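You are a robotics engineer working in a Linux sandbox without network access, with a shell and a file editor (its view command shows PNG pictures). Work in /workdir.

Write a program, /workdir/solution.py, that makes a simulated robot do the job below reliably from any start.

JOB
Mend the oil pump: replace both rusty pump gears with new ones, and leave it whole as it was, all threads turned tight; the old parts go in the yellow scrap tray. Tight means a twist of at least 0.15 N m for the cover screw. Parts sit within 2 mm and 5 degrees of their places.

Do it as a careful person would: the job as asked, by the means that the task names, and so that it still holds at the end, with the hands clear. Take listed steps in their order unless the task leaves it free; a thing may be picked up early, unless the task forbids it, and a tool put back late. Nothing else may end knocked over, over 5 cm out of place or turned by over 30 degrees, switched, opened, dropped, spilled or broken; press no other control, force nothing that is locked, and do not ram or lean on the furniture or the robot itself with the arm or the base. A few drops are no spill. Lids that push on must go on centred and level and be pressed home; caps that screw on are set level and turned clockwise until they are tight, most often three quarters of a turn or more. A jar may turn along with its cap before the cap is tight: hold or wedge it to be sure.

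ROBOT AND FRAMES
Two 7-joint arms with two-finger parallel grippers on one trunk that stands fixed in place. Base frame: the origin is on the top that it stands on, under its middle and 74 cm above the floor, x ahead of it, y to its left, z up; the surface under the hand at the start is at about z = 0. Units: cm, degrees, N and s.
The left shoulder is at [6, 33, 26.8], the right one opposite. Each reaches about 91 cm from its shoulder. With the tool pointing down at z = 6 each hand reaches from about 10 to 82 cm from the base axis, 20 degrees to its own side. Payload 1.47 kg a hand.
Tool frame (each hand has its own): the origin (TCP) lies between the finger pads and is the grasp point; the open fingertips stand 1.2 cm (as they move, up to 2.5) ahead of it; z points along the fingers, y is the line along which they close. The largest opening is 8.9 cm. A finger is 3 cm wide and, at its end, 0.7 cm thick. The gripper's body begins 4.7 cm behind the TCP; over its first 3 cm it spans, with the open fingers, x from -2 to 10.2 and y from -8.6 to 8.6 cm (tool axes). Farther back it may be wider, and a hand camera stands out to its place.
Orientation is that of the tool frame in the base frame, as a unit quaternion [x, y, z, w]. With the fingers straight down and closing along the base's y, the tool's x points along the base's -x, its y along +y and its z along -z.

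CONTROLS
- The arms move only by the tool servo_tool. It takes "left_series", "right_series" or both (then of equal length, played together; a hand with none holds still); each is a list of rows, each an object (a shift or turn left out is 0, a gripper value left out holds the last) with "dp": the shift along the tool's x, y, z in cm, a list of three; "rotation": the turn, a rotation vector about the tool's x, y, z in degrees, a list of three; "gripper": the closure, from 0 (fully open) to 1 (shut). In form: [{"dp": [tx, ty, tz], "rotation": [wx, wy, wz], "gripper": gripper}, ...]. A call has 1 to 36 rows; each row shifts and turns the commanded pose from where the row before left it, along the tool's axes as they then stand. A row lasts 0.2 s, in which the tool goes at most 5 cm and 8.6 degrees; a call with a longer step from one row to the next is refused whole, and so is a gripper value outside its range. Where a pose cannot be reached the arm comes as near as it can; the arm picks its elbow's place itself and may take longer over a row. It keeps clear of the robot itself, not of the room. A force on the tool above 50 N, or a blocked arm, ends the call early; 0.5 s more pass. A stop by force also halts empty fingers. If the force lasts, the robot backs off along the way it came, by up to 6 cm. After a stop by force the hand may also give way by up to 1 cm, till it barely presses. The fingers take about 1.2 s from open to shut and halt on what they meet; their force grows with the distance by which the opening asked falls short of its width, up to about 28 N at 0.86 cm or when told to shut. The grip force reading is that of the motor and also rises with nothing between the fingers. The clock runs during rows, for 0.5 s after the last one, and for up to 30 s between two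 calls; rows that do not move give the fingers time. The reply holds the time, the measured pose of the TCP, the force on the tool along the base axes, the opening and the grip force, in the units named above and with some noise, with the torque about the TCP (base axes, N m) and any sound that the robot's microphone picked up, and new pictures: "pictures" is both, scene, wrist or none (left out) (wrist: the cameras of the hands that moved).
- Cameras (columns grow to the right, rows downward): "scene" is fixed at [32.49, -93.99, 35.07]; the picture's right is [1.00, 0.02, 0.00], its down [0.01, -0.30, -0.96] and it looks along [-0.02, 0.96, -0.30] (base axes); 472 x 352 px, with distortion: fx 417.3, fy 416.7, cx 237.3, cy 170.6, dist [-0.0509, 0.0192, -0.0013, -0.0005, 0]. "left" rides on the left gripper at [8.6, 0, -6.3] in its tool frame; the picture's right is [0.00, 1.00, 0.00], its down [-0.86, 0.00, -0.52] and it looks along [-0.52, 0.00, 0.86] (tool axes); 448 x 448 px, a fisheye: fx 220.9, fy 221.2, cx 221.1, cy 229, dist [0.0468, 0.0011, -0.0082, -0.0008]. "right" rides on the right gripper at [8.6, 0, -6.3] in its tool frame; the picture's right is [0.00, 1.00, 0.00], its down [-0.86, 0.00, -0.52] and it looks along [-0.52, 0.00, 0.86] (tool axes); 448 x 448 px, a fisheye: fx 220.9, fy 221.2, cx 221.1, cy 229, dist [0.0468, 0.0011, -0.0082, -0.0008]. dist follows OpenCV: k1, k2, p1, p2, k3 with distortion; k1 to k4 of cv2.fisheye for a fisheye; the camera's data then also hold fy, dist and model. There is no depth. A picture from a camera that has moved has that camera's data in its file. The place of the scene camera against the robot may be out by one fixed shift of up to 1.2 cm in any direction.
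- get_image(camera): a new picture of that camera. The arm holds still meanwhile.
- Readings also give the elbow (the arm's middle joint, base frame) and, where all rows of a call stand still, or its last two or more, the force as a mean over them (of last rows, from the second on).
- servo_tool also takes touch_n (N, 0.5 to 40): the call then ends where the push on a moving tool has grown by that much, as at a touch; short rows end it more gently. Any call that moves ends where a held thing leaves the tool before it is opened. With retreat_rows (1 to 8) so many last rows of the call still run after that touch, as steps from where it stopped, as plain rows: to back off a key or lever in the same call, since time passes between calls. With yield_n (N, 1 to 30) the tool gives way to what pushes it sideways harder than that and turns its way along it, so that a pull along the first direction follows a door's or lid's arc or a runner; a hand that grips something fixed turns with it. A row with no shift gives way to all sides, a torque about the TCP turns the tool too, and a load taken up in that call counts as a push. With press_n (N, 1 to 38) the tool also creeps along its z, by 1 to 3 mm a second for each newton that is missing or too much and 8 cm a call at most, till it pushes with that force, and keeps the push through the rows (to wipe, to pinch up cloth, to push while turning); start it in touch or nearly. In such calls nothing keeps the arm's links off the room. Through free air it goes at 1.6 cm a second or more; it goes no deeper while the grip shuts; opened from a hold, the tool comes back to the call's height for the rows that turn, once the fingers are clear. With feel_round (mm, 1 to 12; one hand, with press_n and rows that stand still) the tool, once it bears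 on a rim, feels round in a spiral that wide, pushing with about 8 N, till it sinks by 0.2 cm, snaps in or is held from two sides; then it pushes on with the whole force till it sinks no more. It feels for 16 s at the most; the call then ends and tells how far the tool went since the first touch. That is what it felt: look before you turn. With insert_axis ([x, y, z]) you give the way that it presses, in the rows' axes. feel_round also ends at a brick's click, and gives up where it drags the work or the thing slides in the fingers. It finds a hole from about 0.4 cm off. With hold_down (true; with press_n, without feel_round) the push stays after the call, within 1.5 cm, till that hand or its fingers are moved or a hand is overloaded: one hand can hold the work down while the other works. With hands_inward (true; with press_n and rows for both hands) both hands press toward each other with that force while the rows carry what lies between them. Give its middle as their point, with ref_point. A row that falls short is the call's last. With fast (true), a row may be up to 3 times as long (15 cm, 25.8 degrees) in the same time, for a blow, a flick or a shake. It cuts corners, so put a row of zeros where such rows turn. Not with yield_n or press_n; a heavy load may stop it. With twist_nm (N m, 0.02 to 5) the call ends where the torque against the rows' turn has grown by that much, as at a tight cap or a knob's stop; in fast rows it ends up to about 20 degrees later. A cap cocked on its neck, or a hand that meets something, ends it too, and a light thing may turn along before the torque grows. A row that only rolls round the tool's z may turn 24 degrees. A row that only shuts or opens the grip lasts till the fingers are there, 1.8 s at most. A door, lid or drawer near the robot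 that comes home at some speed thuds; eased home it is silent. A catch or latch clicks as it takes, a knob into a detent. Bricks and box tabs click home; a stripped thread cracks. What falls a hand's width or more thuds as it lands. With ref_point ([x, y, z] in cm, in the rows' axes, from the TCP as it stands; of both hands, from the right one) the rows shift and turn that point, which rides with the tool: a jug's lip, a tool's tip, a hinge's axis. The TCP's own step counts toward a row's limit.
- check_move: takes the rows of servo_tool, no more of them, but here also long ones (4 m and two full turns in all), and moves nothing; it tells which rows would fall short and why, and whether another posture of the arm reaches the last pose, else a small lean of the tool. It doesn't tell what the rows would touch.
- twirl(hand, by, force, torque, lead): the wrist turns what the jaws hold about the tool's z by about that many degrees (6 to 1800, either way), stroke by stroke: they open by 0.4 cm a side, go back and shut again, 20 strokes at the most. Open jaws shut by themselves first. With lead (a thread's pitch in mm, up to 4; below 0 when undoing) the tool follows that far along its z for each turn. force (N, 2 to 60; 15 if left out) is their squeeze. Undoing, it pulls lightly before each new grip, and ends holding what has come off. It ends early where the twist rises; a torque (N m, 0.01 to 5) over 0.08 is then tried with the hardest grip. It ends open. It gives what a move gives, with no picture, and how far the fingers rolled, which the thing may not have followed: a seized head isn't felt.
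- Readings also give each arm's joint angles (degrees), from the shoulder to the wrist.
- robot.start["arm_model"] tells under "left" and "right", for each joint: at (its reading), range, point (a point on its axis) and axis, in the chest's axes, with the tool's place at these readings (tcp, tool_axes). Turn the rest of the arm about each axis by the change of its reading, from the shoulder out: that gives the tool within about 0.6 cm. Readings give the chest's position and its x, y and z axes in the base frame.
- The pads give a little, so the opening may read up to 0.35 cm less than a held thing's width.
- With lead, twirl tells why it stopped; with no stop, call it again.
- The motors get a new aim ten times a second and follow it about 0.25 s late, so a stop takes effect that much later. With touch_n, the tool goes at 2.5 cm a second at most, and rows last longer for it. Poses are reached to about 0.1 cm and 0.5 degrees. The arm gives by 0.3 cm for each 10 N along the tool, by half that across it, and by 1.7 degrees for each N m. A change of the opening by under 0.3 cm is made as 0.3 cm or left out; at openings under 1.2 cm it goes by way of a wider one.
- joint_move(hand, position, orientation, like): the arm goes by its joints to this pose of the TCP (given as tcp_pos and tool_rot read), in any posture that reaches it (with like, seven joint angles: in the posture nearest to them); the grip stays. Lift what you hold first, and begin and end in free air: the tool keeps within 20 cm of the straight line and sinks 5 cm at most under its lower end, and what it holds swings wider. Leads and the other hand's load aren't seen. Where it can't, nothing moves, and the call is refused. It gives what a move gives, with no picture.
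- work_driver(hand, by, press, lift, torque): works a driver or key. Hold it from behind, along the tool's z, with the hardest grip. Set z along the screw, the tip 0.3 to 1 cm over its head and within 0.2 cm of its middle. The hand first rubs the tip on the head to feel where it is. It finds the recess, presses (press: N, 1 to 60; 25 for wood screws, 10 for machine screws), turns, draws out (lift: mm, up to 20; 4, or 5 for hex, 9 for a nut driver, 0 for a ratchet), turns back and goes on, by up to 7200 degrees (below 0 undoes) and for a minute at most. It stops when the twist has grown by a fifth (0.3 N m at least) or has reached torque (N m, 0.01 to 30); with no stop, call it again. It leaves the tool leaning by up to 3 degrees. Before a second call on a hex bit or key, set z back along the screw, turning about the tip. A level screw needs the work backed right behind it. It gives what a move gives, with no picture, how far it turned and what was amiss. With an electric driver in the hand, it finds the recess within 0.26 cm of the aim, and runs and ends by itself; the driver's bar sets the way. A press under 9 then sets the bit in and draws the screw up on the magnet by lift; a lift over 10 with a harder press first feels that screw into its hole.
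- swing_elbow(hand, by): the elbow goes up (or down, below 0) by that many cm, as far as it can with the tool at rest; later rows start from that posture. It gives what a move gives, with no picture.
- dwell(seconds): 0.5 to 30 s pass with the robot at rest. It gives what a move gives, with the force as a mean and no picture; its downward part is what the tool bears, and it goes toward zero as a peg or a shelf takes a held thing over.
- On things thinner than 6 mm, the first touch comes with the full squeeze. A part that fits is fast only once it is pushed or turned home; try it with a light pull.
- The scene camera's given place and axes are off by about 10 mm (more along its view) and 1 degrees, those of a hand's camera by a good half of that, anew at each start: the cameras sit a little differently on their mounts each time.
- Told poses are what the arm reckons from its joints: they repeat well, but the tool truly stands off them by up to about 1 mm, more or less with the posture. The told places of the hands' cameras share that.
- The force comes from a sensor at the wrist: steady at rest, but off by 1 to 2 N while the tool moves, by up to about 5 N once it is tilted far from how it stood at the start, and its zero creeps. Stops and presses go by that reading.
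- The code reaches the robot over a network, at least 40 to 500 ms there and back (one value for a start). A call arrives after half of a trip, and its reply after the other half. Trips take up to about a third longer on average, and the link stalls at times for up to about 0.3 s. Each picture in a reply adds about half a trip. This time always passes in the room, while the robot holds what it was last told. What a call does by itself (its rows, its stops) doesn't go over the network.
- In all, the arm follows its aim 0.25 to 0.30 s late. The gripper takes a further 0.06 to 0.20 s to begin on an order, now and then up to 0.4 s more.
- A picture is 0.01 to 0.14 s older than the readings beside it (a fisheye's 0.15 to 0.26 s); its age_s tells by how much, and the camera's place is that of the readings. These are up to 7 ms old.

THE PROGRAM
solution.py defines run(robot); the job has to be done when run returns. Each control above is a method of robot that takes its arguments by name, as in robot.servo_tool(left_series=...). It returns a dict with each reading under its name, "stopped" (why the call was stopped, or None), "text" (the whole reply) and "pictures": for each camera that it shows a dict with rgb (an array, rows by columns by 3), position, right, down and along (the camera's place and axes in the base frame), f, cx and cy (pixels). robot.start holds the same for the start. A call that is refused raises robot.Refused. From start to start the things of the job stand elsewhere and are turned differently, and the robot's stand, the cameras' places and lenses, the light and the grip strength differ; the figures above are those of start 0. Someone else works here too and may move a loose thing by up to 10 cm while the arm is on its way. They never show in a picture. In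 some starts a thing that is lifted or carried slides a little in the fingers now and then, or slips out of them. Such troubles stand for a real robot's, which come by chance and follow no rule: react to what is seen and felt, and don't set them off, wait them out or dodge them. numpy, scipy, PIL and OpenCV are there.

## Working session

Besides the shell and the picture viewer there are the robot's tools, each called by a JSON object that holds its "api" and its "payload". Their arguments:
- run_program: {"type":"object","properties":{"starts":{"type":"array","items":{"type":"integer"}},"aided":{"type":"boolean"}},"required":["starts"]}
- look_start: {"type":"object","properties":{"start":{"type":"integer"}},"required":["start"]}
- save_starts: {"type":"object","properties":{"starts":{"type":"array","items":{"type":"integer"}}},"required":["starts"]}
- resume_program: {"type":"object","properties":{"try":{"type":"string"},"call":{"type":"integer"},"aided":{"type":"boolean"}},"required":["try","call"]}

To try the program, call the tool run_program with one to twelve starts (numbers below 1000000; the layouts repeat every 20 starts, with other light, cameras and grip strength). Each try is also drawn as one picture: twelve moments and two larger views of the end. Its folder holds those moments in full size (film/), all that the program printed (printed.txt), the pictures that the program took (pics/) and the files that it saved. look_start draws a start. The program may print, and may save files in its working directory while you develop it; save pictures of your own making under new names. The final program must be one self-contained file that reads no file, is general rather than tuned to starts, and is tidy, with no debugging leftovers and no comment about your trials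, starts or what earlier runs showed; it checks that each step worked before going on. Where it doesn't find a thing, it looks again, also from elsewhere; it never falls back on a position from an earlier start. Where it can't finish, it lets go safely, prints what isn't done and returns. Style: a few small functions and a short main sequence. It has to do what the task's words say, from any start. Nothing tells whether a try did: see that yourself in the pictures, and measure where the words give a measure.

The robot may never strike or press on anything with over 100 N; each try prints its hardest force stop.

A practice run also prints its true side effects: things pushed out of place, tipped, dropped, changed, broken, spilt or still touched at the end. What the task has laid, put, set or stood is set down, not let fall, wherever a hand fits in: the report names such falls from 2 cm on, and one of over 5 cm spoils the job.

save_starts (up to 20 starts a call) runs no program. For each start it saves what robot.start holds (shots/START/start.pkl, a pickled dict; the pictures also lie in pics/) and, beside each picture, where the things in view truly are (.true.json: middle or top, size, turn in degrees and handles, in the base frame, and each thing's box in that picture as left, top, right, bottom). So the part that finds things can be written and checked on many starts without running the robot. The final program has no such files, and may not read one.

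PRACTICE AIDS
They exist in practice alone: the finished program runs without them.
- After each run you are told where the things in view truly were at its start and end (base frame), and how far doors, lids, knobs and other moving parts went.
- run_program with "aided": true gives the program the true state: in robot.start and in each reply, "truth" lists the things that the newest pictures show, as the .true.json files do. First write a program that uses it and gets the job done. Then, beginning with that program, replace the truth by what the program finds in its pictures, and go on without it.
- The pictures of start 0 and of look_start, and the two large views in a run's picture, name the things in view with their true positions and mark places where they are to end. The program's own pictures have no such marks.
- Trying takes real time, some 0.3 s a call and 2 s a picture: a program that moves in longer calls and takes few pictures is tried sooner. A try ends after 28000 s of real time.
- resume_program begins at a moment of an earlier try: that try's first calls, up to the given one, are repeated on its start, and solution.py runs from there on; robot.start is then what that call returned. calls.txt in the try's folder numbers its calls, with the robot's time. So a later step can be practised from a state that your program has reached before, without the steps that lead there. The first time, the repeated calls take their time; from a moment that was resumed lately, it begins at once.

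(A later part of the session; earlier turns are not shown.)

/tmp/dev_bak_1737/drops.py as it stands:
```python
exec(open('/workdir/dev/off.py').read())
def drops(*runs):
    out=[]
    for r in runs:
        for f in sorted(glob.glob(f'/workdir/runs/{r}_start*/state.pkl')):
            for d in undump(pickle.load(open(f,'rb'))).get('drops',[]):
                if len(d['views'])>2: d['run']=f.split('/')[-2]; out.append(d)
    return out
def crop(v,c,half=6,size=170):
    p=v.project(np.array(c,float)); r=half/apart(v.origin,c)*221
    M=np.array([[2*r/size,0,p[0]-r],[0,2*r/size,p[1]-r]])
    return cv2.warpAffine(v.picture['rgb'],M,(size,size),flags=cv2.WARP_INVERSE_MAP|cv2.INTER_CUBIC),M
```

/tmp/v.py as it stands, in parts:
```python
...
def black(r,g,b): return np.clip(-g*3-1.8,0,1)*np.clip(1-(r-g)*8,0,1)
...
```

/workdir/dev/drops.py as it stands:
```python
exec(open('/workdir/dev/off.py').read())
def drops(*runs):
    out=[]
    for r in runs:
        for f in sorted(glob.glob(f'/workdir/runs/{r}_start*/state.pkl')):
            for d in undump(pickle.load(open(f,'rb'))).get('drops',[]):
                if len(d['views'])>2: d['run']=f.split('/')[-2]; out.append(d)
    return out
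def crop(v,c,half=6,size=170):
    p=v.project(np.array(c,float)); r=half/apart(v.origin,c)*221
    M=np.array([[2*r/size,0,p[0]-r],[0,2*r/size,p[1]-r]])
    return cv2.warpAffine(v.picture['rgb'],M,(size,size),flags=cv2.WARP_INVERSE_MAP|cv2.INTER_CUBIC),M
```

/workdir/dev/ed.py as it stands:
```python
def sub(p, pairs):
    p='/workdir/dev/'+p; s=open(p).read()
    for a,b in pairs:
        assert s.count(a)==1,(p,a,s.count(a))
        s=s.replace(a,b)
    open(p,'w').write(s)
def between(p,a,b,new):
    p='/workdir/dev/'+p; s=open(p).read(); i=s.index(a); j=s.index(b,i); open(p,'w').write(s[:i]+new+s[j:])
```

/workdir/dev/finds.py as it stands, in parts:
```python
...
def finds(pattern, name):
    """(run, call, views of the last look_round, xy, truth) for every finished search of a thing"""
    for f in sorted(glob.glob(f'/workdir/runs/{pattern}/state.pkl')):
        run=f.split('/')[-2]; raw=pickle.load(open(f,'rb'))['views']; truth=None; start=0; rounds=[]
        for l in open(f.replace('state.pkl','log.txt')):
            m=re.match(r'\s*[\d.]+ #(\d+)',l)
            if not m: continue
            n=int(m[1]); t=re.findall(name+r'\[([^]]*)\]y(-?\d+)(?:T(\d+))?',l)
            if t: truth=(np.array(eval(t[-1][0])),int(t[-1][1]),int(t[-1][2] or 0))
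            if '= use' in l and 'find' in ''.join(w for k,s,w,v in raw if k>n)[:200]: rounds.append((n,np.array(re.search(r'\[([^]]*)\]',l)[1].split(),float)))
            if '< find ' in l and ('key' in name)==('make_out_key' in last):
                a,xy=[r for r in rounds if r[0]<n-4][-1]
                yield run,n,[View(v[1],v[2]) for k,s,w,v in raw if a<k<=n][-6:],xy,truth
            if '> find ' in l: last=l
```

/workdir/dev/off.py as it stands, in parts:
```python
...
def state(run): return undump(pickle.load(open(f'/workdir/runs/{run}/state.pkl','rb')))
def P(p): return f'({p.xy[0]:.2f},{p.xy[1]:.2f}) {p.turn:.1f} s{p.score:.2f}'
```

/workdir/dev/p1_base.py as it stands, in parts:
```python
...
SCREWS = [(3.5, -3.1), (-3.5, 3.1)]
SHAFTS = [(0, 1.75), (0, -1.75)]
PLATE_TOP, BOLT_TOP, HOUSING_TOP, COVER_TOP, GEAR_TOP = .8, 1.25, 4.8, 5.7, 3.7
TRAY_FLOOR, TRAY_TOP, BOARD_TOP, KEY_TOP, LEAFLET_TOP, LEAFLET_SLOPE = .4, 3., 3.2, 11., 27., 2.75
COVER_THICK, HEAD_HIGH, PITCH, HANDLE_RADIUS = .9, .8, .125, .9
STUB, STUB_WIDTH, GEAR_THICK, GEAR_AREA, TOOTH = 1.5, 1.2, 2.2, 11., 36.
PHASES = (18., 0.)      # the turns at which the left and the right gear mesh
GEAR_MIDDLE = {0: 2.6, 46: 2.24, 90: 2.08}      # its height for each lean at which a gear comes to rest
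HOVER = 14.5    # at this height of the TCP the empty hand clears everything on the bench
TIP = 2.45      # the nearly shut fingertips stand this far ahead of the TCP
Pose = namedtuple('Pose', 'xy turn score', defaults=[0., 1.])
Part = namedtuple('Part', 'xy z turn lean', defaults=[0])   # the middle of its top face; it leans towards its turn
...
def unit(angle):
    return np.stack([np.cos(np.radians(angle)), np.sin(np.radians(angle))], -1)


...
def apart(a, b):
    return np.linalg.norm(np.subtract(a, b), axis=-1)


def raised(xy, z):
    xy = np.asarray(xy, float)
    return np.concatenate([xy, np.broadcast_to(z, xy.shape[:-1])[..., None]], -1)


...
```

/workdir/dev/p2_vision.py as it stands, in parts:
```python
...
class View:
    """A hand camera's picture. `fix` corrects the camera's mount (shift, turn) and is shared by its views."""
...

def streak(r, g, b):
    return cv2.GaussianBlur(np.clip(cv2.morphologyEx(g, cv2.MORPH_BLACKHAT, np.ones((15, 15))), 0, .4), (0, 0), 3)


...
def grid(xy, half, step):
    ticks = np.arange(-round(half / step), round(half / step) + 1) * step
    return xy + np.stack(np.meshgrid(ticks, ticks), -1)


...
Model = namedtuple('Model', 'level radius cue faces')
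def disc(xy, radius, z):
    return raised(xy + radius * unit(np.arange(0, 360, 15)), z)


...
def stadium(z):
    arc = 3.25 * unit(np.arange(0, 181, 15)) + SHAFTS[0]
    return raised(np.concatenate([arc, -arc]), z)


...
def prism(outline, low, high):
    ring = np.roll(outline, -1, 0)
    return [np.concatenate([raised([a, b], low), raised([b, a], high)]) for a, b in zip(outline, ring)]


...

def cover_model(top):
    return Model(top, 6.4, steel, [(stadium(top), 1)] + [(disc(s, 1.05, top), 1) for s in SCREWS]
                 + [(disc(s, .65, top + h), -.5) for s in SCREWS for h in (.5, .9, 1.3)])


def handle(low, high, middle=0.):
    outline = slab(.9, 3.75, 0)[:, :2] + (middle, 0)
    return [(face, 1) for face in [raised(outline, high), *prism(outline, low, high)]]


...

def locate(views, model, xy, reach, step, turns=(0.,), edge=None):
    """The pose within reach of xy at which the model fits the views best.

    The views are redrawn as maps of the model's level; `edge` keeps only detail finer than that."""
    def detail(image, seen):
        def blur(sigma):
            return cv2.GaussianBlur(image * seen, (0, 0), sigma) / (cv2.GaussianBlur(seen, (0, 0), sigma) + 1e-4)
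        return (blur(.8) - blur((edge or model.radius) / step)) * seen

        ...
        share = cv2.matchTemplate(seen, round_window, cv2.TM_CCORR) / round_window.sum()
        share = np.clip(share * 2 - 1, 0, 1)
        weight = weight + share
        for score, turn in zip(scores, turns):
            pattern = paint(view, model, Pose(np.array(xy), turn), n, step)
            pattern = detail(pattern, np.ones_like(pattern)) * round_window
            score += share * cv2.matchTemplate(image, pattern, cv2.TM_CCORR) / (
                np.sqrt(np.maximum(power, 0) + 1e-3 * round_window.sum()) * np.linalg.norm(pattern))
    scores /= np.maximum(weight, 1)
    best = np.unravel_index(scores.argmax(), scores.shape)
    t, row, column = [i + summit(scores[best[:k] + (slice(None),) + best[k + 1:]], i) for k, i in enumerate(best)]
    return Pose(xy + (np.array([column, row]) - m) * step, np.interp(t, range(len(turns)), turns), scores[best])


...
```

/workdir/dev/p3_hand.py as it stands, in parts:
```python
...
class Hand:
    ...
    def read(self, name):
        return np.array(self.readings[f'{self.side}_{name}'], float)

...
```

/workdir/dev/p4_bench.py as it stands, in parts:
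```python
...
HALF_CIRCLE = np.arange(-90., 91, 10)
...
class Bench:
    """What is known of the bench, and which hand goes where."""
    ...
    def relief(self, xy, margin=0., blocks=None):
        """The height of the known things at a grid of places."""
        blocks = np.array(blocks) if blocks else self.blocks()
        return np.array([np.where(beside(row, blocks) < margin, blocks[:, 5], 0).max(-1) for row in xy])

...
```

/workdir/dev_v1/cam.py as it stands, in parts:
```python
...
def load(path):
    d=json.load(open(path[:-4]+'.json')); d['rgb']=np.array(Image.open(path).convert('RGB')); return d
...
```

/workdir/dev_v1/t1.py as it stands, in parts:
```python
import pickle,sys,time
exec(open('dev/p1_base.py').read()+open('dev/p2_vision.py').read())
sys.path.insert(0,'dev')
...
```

View /workdir/v/c30b.png

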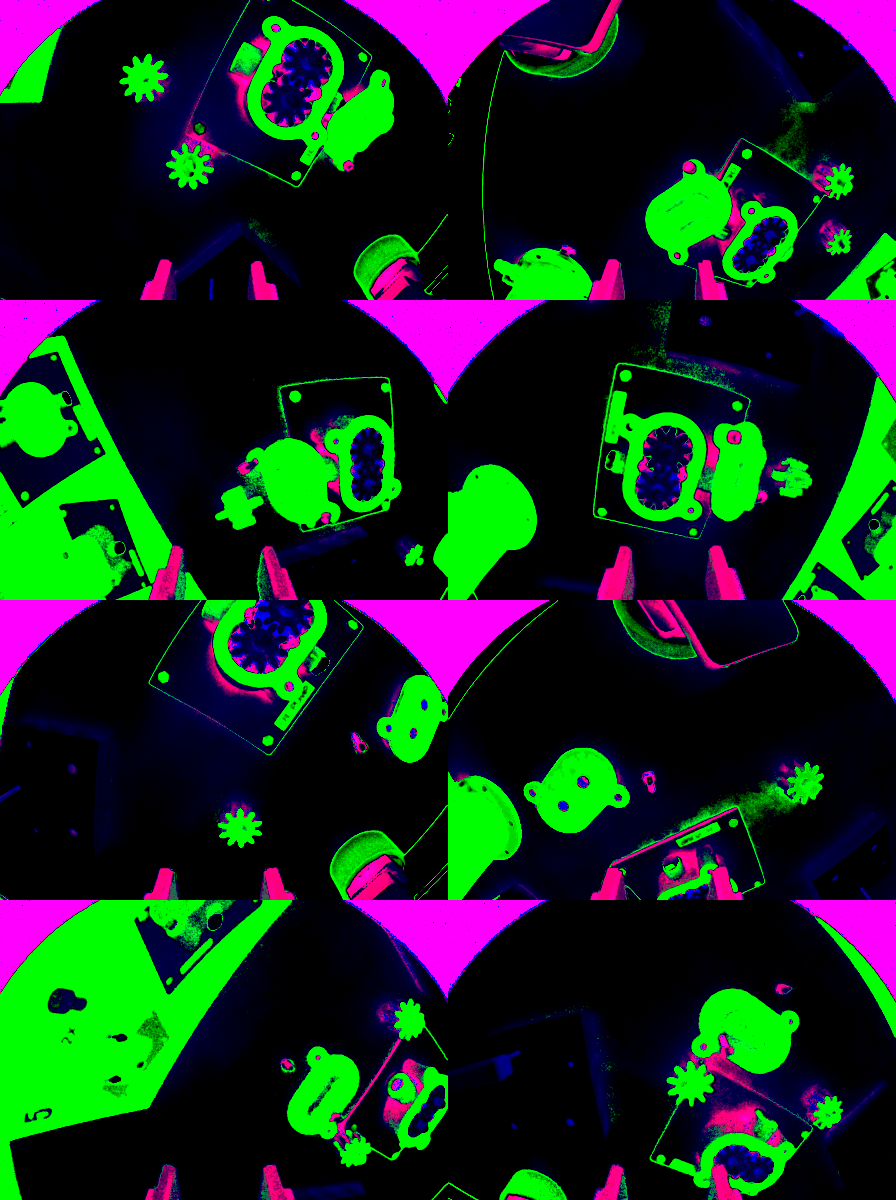

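```bash
cd /workdir && cat > dev/covers.py <<'EOF'
exec(open('/workdir/dev/drops.py').read())
import re
def truths(run):
    """call -> newest truth of cover and screws"""
    cover=None; screws=[]; out={}
    for l in open(f'/workdir/runs/{run}/log.txt'):
        m=re.match(r'\s*[\d.]+ #(\d+)',l)
        if not m: continue
        t=re.findall(r'cover\[([^]]*)\]y(-?\d+)(?:T(\d+))?',l)
        if t: cover=(np.array(eval(t[-1][0])),int(t[-1][1]),int(t[-1][2] or 0))
        if 'DROP' in l: screws=[]
        for t in re.findall(r'cover screw\[([^]]*)\]y(-?\d+)(?:T(\d+))?',l): screws=screws+[(np.array(eval(t[0])),int(t[1]),int(t[2] or 0))]
        out[int(m[1])]=(cover,screws[-2:])
    return out
def rounds(pattern,path='find_cover/find'):
    for f in sorted(glob.glob(f'/workdir/runs/{pattern}/state.pkl')):
        run=f.split('/')[-2]; raw=pickle.load(open(f,'rb'))['views']; T=truths(run)
        log=open(f.replace('state.pkl','log.txt')).read().split('\n')
        last=0
        for i,l in enumerate(log):
            m=re.match(r'\s*[\d.]+ #(\d+)\s+= locate \S+ M\(0.9,steel\) \[([^]]*)\] 12 ',l)
            if m:
                n=int(m[1]); vs=[View(v[1],v[2]) for k,s,w,v in raw if last<k<=n and w.endswith(path) and k>n-27]; last=n
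                yield run,n,vs,np.array(m[2].split(),float),*T[n]
EOF
cat > /tmp/c.py <<'EOF'
exec(open('/workdir/dev/covers.py').read())
def cm(top,flip,cue):
    ears=np.array(SCREWS)*(1-2*flip,1)
    f=[(stadium(top),1)]+[(disc(s,1.05,top),1) for s in ears]+[(disc(s,.5,top),0) for s in ears]
    if flip: f+=[(disc(s,.65,top),0) for s in SHAFTS]
    return Model(top,6.4,cue,f)
data=[(r,n,vs,xy,c) for r,n,vs,xy,c,s in rounds('030*')]
data+=[(d['run'],0,d['views'],d['xy'],d['truth']) for d in drops('022') if 'cover' in d['name']]
seen=set()
for run,n,vs,xy,c in data:
    if n and apart(c[0][:2],xy)>12 and (run,) in seen: continue
    if n and apart(c[0][:2],xy)>12: seen.add((run,))
    out=[]
    for flip,tops in ((0,(.9,2.1,3.4,5.7,7.2)),(1,(2.5,))):
        fits=[(locate(vs,cm(top,flip,grey),xy,12,.3,HALF_CIRCLE,1.2),top) for top in tops]
        r,top=max(fits,key=lambda f:f[0].score)
        p=locate(vs,cm(top,flip,grey),r.xy,.6,.06,r.turn+np.arange(-8,9,2),.6)
        out.append(f'{top} {r.score:.2f} {P(p)}')
    print(run[2:],n,len(vs),c if n else [(t['centre'],t['tilt']) for t in c if t['name']=='pump cover'] if isinstance(c,list) else c,'|',' | '.join(out))
EOF
python3 /tmp/c.py 2>&1 | sed -e 's/array//' -e 's/  */ /g' | cut -c1-190
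```

```text
0_start10 128 6 (([ 27.2, -22. , 6.1]), -91, 0) | 5.7 0.67 (27.11,-22.01) -2.1 s0.42 | 2.5 0.17 (28.50,-33.52) 1.1 s0.08
0_start10 211 6 (([ 35.4, -30.5, 2. ]), -111, 13) | 2.1 0.75 (35.12,-30.58) -23.4 s0.42 | 2.5 0.48 (35.26,-30.59) -21.2 s0.17
0_start10 251 6 (([ 45. , -41.4, 1.3]), -60, 0) | 0.9 0.90 (44.99,-41.56) 29.3 s0.68 | 2.5 0.34 (44.92,-40.86) 46.1 s0.09
0_start10 284 6 (([ 39.5, -35. , 1.9]), -71, 8) | 2.1 0.74 (39.38,-34.97) 18.0 s0.43 | 2.5 0.45 (39.58,-34.96) 26.0 s0.15
0_start10 326 6 (([17.4, 5.9, 1.3]), -15, 0) | 0.9 0.82 (17.50,6.01) 74.1 s0.68 | 2.5 0.32 (16.83,6.61) -89.3 s0.09
0_start12 127 6 (([ 10.3, -17.3, 1.3]), -75, 180) | 2.1 0.53 (10.17,-17.38) 16.8 s0.24 | 2.5 0.84 (10.18,-17.41) 14.7 s0.70
0_start12 143 4 (([ 10.3, -17.3, 1.3]), -75, 180) | 2.1 0.53 (10.15,-17.43) 14.4 s0.26 | 2.5 0.83 (10.20,-17.43) 14.6 s0.75
0_start3 130 6 (([22.2, 13. , 6.1]), -89, 0) | 5.7 0.66 (22.09,13.00) 0.7 s0.47 | 2.5 0.18 (20.59,14.61) 83.1 s0.08
0_start3 207 6 (([22.2, 13.1, 6.1]), -90, 0) | 5.7 0.68 (22.11,13.02) -0.1 s0.48 | 2.5 0.20 (19.68,14.37) -88.8 s0.09
0_start3 285 6 (([31. , -3.4, 1.3]), -90, 0) | 0.9 0.89 (30.95,-3.49) 0.2 s0.74 | 2.5 0.32 (31.25,-4.17) -7.9 s0.08
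0_start3 318 6 (([28.3, 2.2, 2. ]), -94, 10) | 2.1 0.59 (28.09,2.26) -4.5 s0.39 | 2.5 0.37 (27.92,2.24) -8.6 s0.15
0_start3 338 5 (([28.3, 2.2, 2. ]), -94, 10) | 5.7 0.42 (21.98,12.86) -5.4 s0.22 | 2.5 0.29 (27.60,2.51) -7.0 s0.14
0_start4 127 6 (([ 27.2, -12. , 6.1]), -90, 0) | 5.7 0.68 (27.17,-12.04) 0.2 s0.45 | 2.5 0.18 (25.37,-11.29) -87.6 s0.07
0_start4 204 6 (([ 18.5, -12.9, 2.9]), -117, 30) | 2.1 0.45 (19.14,-13.08) -27.3 s0.19 | 2.5 0.39 (18.83,-12.99) -18.9 s0.13
0_start4 224 5 (([ 18.5, -12.9, 2.9]), -117, 30) | 5.7 0.49 (26.91,-12.12) 0.2 s0.24 | 2.5 0.38 (18.61,-12.98) -29.0 s0.14
0_start4 248 6 (([ 18.5, -12.9, 2.9]), -117, 30) | 5.7 0.47 (27.33,-11.74) 0.0 s0.24 | 2.5 0.18 (34.87,-0.24) -30.5 s0.07
0_start5 129 6 (([26.3, -1.7, 1.8]), -75, 7) | 0.9 0.69 (26.28,-1.67) 15.2 s0.50 | 2.5 0.40 (25.96,-1.52) 22.7 s0.13
0_start5 171 6 (([ 41.5, -12.1, 1.3]), -105, 0) | 0.9 0.86 (41.46,-12.05) -15.0 s0.86 | 2.5 0.35 (40.97,-12.43) -0.3 s0.10
0_start5 204 6 (([ 41.5, -12.1, 1.3]), -103, 0) | 0.9 0.91 (41.45,-12.11) -13.1 s0.85 | 2.5 0.34 (41.82,-11.73) 1.7 s0.09
0_start6 127 6 (([ 26.5, -12.9, 1.7]), -104, 7) | 0.9 0.70 (26.42,-12.83) -14.6 s0.50 | 2.5 0.35 (27.04,-13.10) -14.3 s0.08
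0_start6 165 6 (([ 29.5, -26. , 1.3]), -135, 0) | 0.9 0.86 (29.47,-25.99) -44.9 s0.83 | 2.5 0.32 (28.85,-26.23) -27.9 s0.08
0_start6 198 6 (([ 29.8, -25.7, 1.3]), -131, 0) | 0.9 0.91 (29.72,-25.70) -40.5 s0.82 | 2.5 0.31 (28.93,-25.83) -20.4 s0.08
0_start7 129 6 (([ 33.7, -15.8, 1.3]), -92, 0) | 0.9 0.77 (33.79,-15.79) -2.2 s0.57 | 2.5 0.29 (34.21,-15.35) 16.4 s0.08
0_start7 169 6 (([36.5, -2.4, 1.3]), -75, 0) | 0.9 0.76 (36.57,-2.42) 15.1 s0.61 | 2.5 0.32 (36.56,-3.06) 37.1 s0.08
0_start7 202 6 (([35.9, -3.1, 1.3]), -79, 0) | 0.9 0.90 (35.93,-3.10) 11.0 s0.70 | 2.5 0.34 (36.18,-2.91) 19.9 s0.09
0_start8 127 6 (([ 35.1, -20.6, 3.3]), -85, 40) | 5.7 0.38 (26.91,-21.97) -0.4 s0.16 | 2.5 0.25 (34.36,-20.83) 9.0 s0.12
0_start8 153 6 (([ 35.1, -20.6, 3.3]), -85, 40) | 5.7 0.55 (27.55,-22.00) 0.8 s0.39 | 2.5 0.23 (37.54,-22.38) -89.6 s0.09
2_start13 0 5 {'name': 'pump cover', 'centre': [39.9, -0.2, 1.3], 'size': [10.0, 9.1, 2.5], 'yaw': -87.0, 'tilt': 180, 'foot_top_z': [0.0, 2.5]} | 2.1 0.50 (39.99,-0.26) 5.2 s0.26 | 2.5 0.76
2_start14 0 6 {'name': 'pump cover', 'centre': [29.9, -30.4, 3.8], 'size': [10.0, 9.1, 2.5], 'yaw': -99.0, 'tilt': 34, 'foot_top_z': [-0.6, 8.2]} | 2.1 0.45 (29.68,-29.90) -6.6 s0.18 | 2.5 0
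2_start19 0 6 {'name': 'pump cover', 'centre': [10.2, -11.9, 1.3], 'size': [10.0, 9.1, 2.5], 'yaw': -61.0, 'tilt': 180, 'foot_top_z': [0.0, 2.5]} | 2.1 0.52 (10.28,-11.84) 30.1 s0.25 | 2.5 0
2_start4 0 6 {'name': 'pump cover', 'centre': [17.7, -14.6, 1.9], 'size': [10.0, 9.1, 2.5], 'yaw': -100.0, 'tilt': 7, 'foot_top_z': [0.0, 3.8]} | 0.9 0.68 (17.67,-14.55) -9.6 s0.39 | 2.5 0.4
2_start5 0 6 {'name': 'pump cover', 'centre': [42.7, -9.7, 1.3], 'size': [10.0, 9.1, 2.5], 'yaw': -143.0, 'tilt': 180, 'foot_top_z': [0.0, 2.5]} | 2.1 0.61 (42.69,-9.65) -53.1 s0.31 | 2.5 0.
2_start6 0 6 {'name': 'pump cover', 'centre': [26.0, -11.4, 1.8], 'size': [10.0, 9.1, 2.5], 'yaw': -100.0, 'tilt': 8, 'foot_top_z': [-0.2, 3.7]} | 0.9 0.67 (25.89,-11.39) -9.2 s0.42 | 2.5 0.
2_start7 0 6 {'name': 'pump cover', 'centre': [32.9, -20.1, 1.3], 'size': [10.0, 9.1, 2.5], 'yaw': -101.0, 'tilt': 0, 'foot_top_z': [0.0, 2.5]} | 0.9 0.85 (32.89,-20.06) -11.1 s0.61 | 2.5 0.
```

```bash
cd /workdir && cat > /tmp/c.py <<'EOF'
exec(open('/workdir/dev/covers.py').read())
def cm(top,flip,cue,walls):
    ears=np.array(SCREWS)*(1-2*flip,1)
    f=[(o,1) for z in (top,top-.9)[:1+walls] for o in (stadium(z),*(disc(s,1.05,z) for s in ears))]+[(disc(s,.5,top),0) for s in ears]
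    if flip: f+=[(disc(s,.65,top),0) for s in SHAFTS]
    return Model(top,6.4,cue,f)
data=[(r,n,vs,xy,c) for p in ('030*','028*') for r,n,vs,xy,c,s in rounds(p)]
E={}
for run,n,vs,xy,c in data:
    if c[2] or c[0][2]>2 or apart(c[0][:2],xy)>12: continue
    out=[]
    for name,m in (('old',cover_model(.9)),('grey',cm(.9,0,grey,0)),('greyw',cm(.9,0,grey,1)),('steel',cm(.9,0,steel,0))):
        r=locate(vs,m,xy,12,.3,HALF_CIRCLE,1.2)
        p=locate(vs,m,r.xy,.6,.06,r.turn+np.arange(-8,9,2),.6)
        e=(p.xy-c[0][:2])@unit(p.turn+90); E.setdefault(name,[]).append(e)
        out.append(f'{name} {r.score:.2f} {e:+.2f}')
    print(run[2:],n,' | '.join(out))
print({k:round(float(np.sqrt(np.mean(np.square(v)))),3) for k,v in E.items()})
EOF
python3 /tmp/c.py 2>&1 | cut -c1-190
```

```text
0_start10 251 old 0.63 -0.14 | grey 0.90 -0.13 | greyw 0.89 -0.13 | steel 0.80 -0.14
0_start10 326 old 0.59 -0.07 | grey 0.82 -0.06 | greyw 0.83 -0.06 | steel 0.74 -0.07
0_start3 285 old 0.83 -0.11 | grey 0.89 -0.09 | greyw 0.90 -0.08 | steel 0.72 -0.10
0_start5 171 old 0.61 +0.04 | grey 0.86 +0.04 | greyw 0.84 +0.04 | steel 0.72 +0.04
0_start5 204 old 0.64 -0.02 | grey 0.91 -0.02 | greyw 0.89 -0.02 | steel 0.78 -0.02
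0_start6 165 old 0.61 -0.01 | grey 0.86 -0.01 | greyw 0.85 -0.01 | steel 0.74 -0.01
0_start6 198 old 0.63 -0.05 | grey 0.91 -0.05 | greyw 0.90 -0.06 | steel 0.80 -0.06
0_start7 129 old 0.48 -0.02 | grey 0.77 +0.01 | greyw 0.78 +0.02 | steel 0.67 -0.01
0_start7 169 old 0.46 -0.01 | grey 0.76 -0.03 | greyw 0.77 -0.00 | steel 0.62 -0.00
0_start7 202 old 0.62 -0.00 | grey 0.90 -0.00 | greyw 0.90 +0.04 | steel 0.82 +0.01
8_start1 284 old 0.84 -0.02 | grey 0.89 -0.01 | greyw 0.88 -0.01 | steel 0.72 -0.01
8_start11 310 old 0.76 +0.03 | grey 0.86 +0.02 | greyw 0.85 +0.03 | steel 0.68 +0.03
8_start17 403 old 0.71 +0.07 | grey 0.68 +0.06 | greyw 0.69 +0.07 | steel 0.64 +0.06
8_start18 334 old 0.75 +0.06 | grey 0.82 +0.05 | greyw 0.84 +0.06 | steel 0.66 +0.04
8_start2 360 old 0.81 -0.06 | grey 0.87 -0.06 | greyw 0.88 -0.07 | steel 0.68 -0.07
{'old': 0.061, 'grey': 0.055, 'greyw': 0.057, 'steel': 0.057}
```

```bash
cd /workdir && cat > /tmp/e3.py <<'EOF'
exec(open('dev/ed.py').read())
between('p2_vision.py', 'def cover_model(top):', 'def handle(low', '''def cover_model(top, lean):
    """Face up, or face down with the shafts' bores showing."""
    ears = np.array(SCREWS) * (-1 if lean else 1, 1)
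    holes = [disc(xy, .5, top) for xy in ears] + [disc(xy, .65, top) for xy in SHAFTS if lean]
    return Model(top, 6.4, grey, [(stadium(top), 1), *((disc(xy, 1.05, top), 1) for xy in ears), *((h, 0) for h in holes)])


def screw_model(floor, lean):
    """A loose screw, placed by the middle of its head, which lies towards its x or stands on the floor."""
    level = floor + HEAD_MIDDLE[lean]
    head, shank = (disc((0, 0), radius, 0)[::2, :2] for radius in (HEAD_WIDTH / 2, .38))
    faces = prism(head, -HEAD_HIGH / 2, HEAD_HIGH / 2) + prism(shank, -SCREW_REACH, 0) + [raised(head, HEAD_HIGH / 2)]
    tip_over = Rotation.from_euler('y', lean, degrees=True)
    return Model(level, 2.3, black, [(tip_over.apply(face) + (0, 0, level), 1) for face in faces])


''')
sub('p2_vision.py', [
('''def streak(r, g, b):''', '''def black(r, g, b):
    return np.clip(-2 * g - .6, 0, 1)


def streak(r, g, b):'''),
("def locate(views, model, xy, reach, step, turns=(0.,), edge=None):", "def locate(views, model, xy, reach, step, turns=(0.,), edge=None, allowed=True):"),
("    scores /= np.maximum(weight, 1)\n", "    scores *= allowed / np.maximum(weight, 1)\n"),
])
sub('p1_base.py', [("COVER_THICK, HEAD_HIGH, PITCH, HANDLE_RADIUS = .9, .8, .125, .9\n",
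"COVER_THICK, RIDGE_HIGH, HANDLE_RADIUS = .9, 1.6, .9\nHEAD_WIDTH, HEAD_HIGH, SCREW_REACH, PITCH = 1.3, .8, 1.8, .125     # the reach is from the head's middle to the tip\n"),
("HOVER = 14.5 ", "HEAD_MIDDLE = {77: .72, 180: .4}                # the same for a screw's head\nHOVER = 14.5 ")])
EOF
python3 /tmp/e3.py; cat > /tmp/c.py <<'EOF'
exec(open('/workdir/dev/covers.py').read())
seen=set()
for run,n,vs,xy,c,s in rounds('030*'):
    S=pickle.load(open(f'/workdir/runs/{run}/state.pkl','rb'))['bench']
    b=Bench.__new__(Bench); b.hands=[type('H',(),{'base':np.array([6,y])}) for y in (-33,33)]
    b.pump,b.tray,b.board,b.key=[Pose(*S[k]) for k in ('pump','tray','board','key')]; b.spots=S['spots']; b.leaflet=[tuple(x) for x in S['leaflet']]
    b.cover=Part(c[0][:2],c[0][2]-.4,c[1]+90)
    key=(run,tuple(xy.round()))
    if key in seen or len(vs)<3: continue
    seen.add(key)
    floor=b.relief(grid(xy,14,.2),.3); t=time.time()
    ok=~(b.relief(grid(xy,14,.2),3,b.leaflet)>0)
    fits=[(locate(vs,screw_model(z,77),xy,14,.2,np.arange(0,360,30),1.,ok&(abs(floor-z)<.5)),z) for z in (0,PLATE_TOP,b.cover.z)]
    r,z=max(fits,key=lambda f:f[0].score)
    fine=[locate(vs,screw_model(z,l),r.xy,.8,.06,np.arange(-6,367,6) if l==77 else [0],.8) for l in (77,180)]
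    tr=min(s,key=lambda t:apart(t[0][:2],r.xy)) if s else None
    print(run[9:],n,len(vs),[round(float(f[0].score),2) for f in fits],'|',P(fine[0]),f'{fine[1].score:.2f}','|',tr if tr and apart(tr[0][:2],r.xy)<2 else ('FALSE',[t[0] for t in s if abs(t[0][:2]-xy).max()<14]),f'{time.time()-t:.0f}s')
EOF
python3 /tmp/c.py 2>&1 | sed -e 's/array//g' -e 's/  */ /g' | cut -c1-190
```

```text
10 128 6 [0.44, 0.29, 0.26] | (29.01,-34.84) 131.5 s0.38 0.27 | ('FALSE', [([ 23.7, -18.9, 5.9]), ([ 30.7, -25.1, 5.9])]) 5s
10 211 6 [0.76, 0.39, 0.32] | (38.82,-33.81) 133.3 s0.69 0.43 | (([ 39.5, -34.2, 0.5]), 88, 76) 5s
10 251 6 [0.81, 0.36, 0.35] | (39.18,-33.89) 136.7 s0.74 0.49 | (([ 39.5, -34.2, 0.5]), 88, 76) 4s
10 284 6 [0.43, 0.38, 0.27] | (35.36,-43.47) 120.7 s0.34 0.19 | ('FALSE', [([ 39.4, -33.5, 0.6])]) 5s
10 326 6 [0.59, 0.35, 0.33] | (30.14,-6.55) 259.0 s0.50 0.34 | ('FALSE', []) 4s
12 127 6 [0.85, 0.44, 0.44] | (12.94,-10.39) 162.0 s0.85 0.49 | (([ 13.7, -10.5, 0.6]), 75, 77) 3s
12 143 4 [0.89, 0.5, 0.51] | (12.94,-10.38) 162.1 s0.87 0.55 | (([ 13.7, -10.5, 0.6]), 75, 77) 2s
3 130 6 [0.49, 0.33, 0.27] | (14.46,-5.28) 161.3 s0.43 0.17 | ('FALSE', [([18.7, 16.1, 5.9]), ([25.7, 9.9, 5.9])]) 4s
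3 207 6 [0.41, 0.34, 0.32] | (33.23,26.67) 228.8 s0.34 0.23 | ('FALSE', [([18.7, 16.1, 5.9]), ([25.7, 9.9, 5.9])]) 4s
3 285 6 [0.45, 0.43, 0.45] | (23.61,8.42) 11.4 s0.35 0.21 | ('FALSE', [([27.5, -0.4, 1.1]), ([34.5, -6.6, 1.1])]) 5s
3 318 6 [0.48, 0.4, 0.71] | (25.74,2.04) 275.8 s0.64 0.42 | (([25.7, 2.8, 2.5]), 2, 99) 4s
3 338 5 [0.27, 0.44, 0.7] | (25.73,2.02) 271.9 s0.72 0.51 | (([25.7, 2.8, 2.5]), 2, 99) 4s
3 362 6 [0.54, 0.38, 0.8] | (25.68,2.05) 283.5 s0.74 0.44 | (([25.7, 2.8, 2.5]), 2, 99) 5s
3 416 7 [0.33, 0.0, 0.57] | (25.92,2.06) 270.0 s0.57 0.35 | (([25.7, 2.8, 2.5]), 2, 99) 5s
3 441 5 [0.49, 0.0, 0.69] | (25.69,2.26) 286.0 s0.58 0.37 | (([25.7, 2.8, 2.5]), 2, 99) 4s
3 459 4 [0.67, 0.35, 0.12] | (27.83,21.47) -6.0 s0.48 0.25 | ('FALSE', []) 3s
4 127 6 [0.26, 0.31, 0.26] | (34.28,-18.96) 281.4 s0.25 0.22 | ('FALSE', [([23.7, -8.9, 5.9]), ([ 30.7, -15.1, 5.9])]) 4s
4 204 6 [0.75, 0.35, 0.41] | (7.98,-25.31) -6.0 s0.66 0.49 | (([ 7.4, -25.4, 0.6]), -79, 77) 4s
4 224 5 [0.69, 0.34, 0.33] | (6.81,-25.37) 178.7 s0.79 0.48 | (([ 7.4, -25.4, 0.6]), -79, 77) 3s
4 248 6 [0.39, 0.33, 0.0] | (34.18,-6.29) 76.8 s0.26 0.11 | ('FALSE', []) 4s
4 298 7 [0.49, -0.0, -0.0] | (26.83,-2.97) 166.9 s0.40 0.21 | ('FALSE', []) 5s
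4 316 4 [0.69, 0.23, 0.0] | (6.72,-25.41) 177.6 s0.69 0.41 | (([ 7.4, -25.4, 0.6]), -79, 77) 3s
4 340 6 [0.69, 0.0, -0.0] | (29.02,15.84) 73.0 s0.58 0.30 | ('FALSE', []) 4s
4 364 6 [0.48, 0.31, 0.0] | (31.30,-20.27) 169.0 s0.33 0.13 | ('FALSE', []) 4s
4 382 4 [0.49, 0.0, 0.0] | (11.41,48.14) 182.0 s0.36 0.21 | ('FALSE', []) 3s
4 408 6 [0.16, 0.0, -0.0] | (23.65,-59.11) 168.3 s0.14 0.10 | ('FALSE', []) 4s
4 435 6 [0.53, 0.0, 0.0] | (29.25,48.15) -6.0 s0.40 0.31 | ('FALSE', []) 4s
4 460 6 [0.36, -0.0, 0.0] | (39.06,-51.18) 174.7 s0.35 0.15 | ('FALSE', []) 4s
4 485 6 [0.73, -0.0, -0.0] | (18.45,63.65) 281.0 s0.58 0.44 | ('FALSE', []) 4s
4 501 4 [0.4, -0.0, -0.0] | (30.66,50.72) 1.0 s0.30 0.22 | ('FALSE', []) 3s
5 129 6 [0.41, 0.44, 0.38] | (22.55,-2.93) 274.5 s0.39 0.27 | ('FALSE', []) 4s
5 171 6 [0.56, 0.38, 0.36] | (45.60,2.78) 65.5 s0.53 0.34 | ('FALSE', []) 4s
5 204 6 [0.59, 0.39, 0.37] | (45.15,1.48) 257.7 s0.51 0.38 | ('FALSE', []) 5s
6 127 6 [0.9, 0.52, 0.42] | (35.39,-14.67) 323.2 s0.88 0.52 | (([ 34.8, -14.3, 0.5]), 94, 76) 4s
6 165 6 [0.89, 0.44, 0.46] | (35.34,-14.71) 323.2 s0.89 0.52 | (([ 34.8, -14.3, 0.5]), 94, 76) 5s
6 198 6 [0.84, 0.38, 0.36] | (35.33,-14.70) 323.4 s0.83 0.48 | ('FALSE', []) 5s
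7 129 6 [0.71, 0.62, 0.6] | (39.49,-16.74) 186.7 s0.60 0.82 | (([ 39.5, -16.7, 1.1]), -101, 180) 5s
7 169 6 [0.71, 0.85, 0.85] | (33.68,-2.15) 245.0 s0.75 0.50 | (([33.9, -1.5, 1.4]), 19, 76) 5s
7 202 6 [0.76, 0.41, 0.42] | (28.59,-4.07) 346.6 s0.75 0.48 | (([27.9, -4. , 0.6]), 91, 77) 5s
8 127 6 [0.39, 0.31, 0.39] | (39.40,-22.81) 28.2 s0.43 0.42 | (([ 38.8, -23.4, 1.1]), 99, 121) 5s
8 153 6 [0.5, 0.42, 0.26] | (25.77,-46.89) 90.8 s0.39 0.17 | ('FALSE', [([ 38.8, -23.4, 1.1])]) 5s
8 169 4 [0.42, 0.48, 0.24] | (23.17,-24.07) 330.2 s0.42 0.34 | ('FALSE', []) 3s
```

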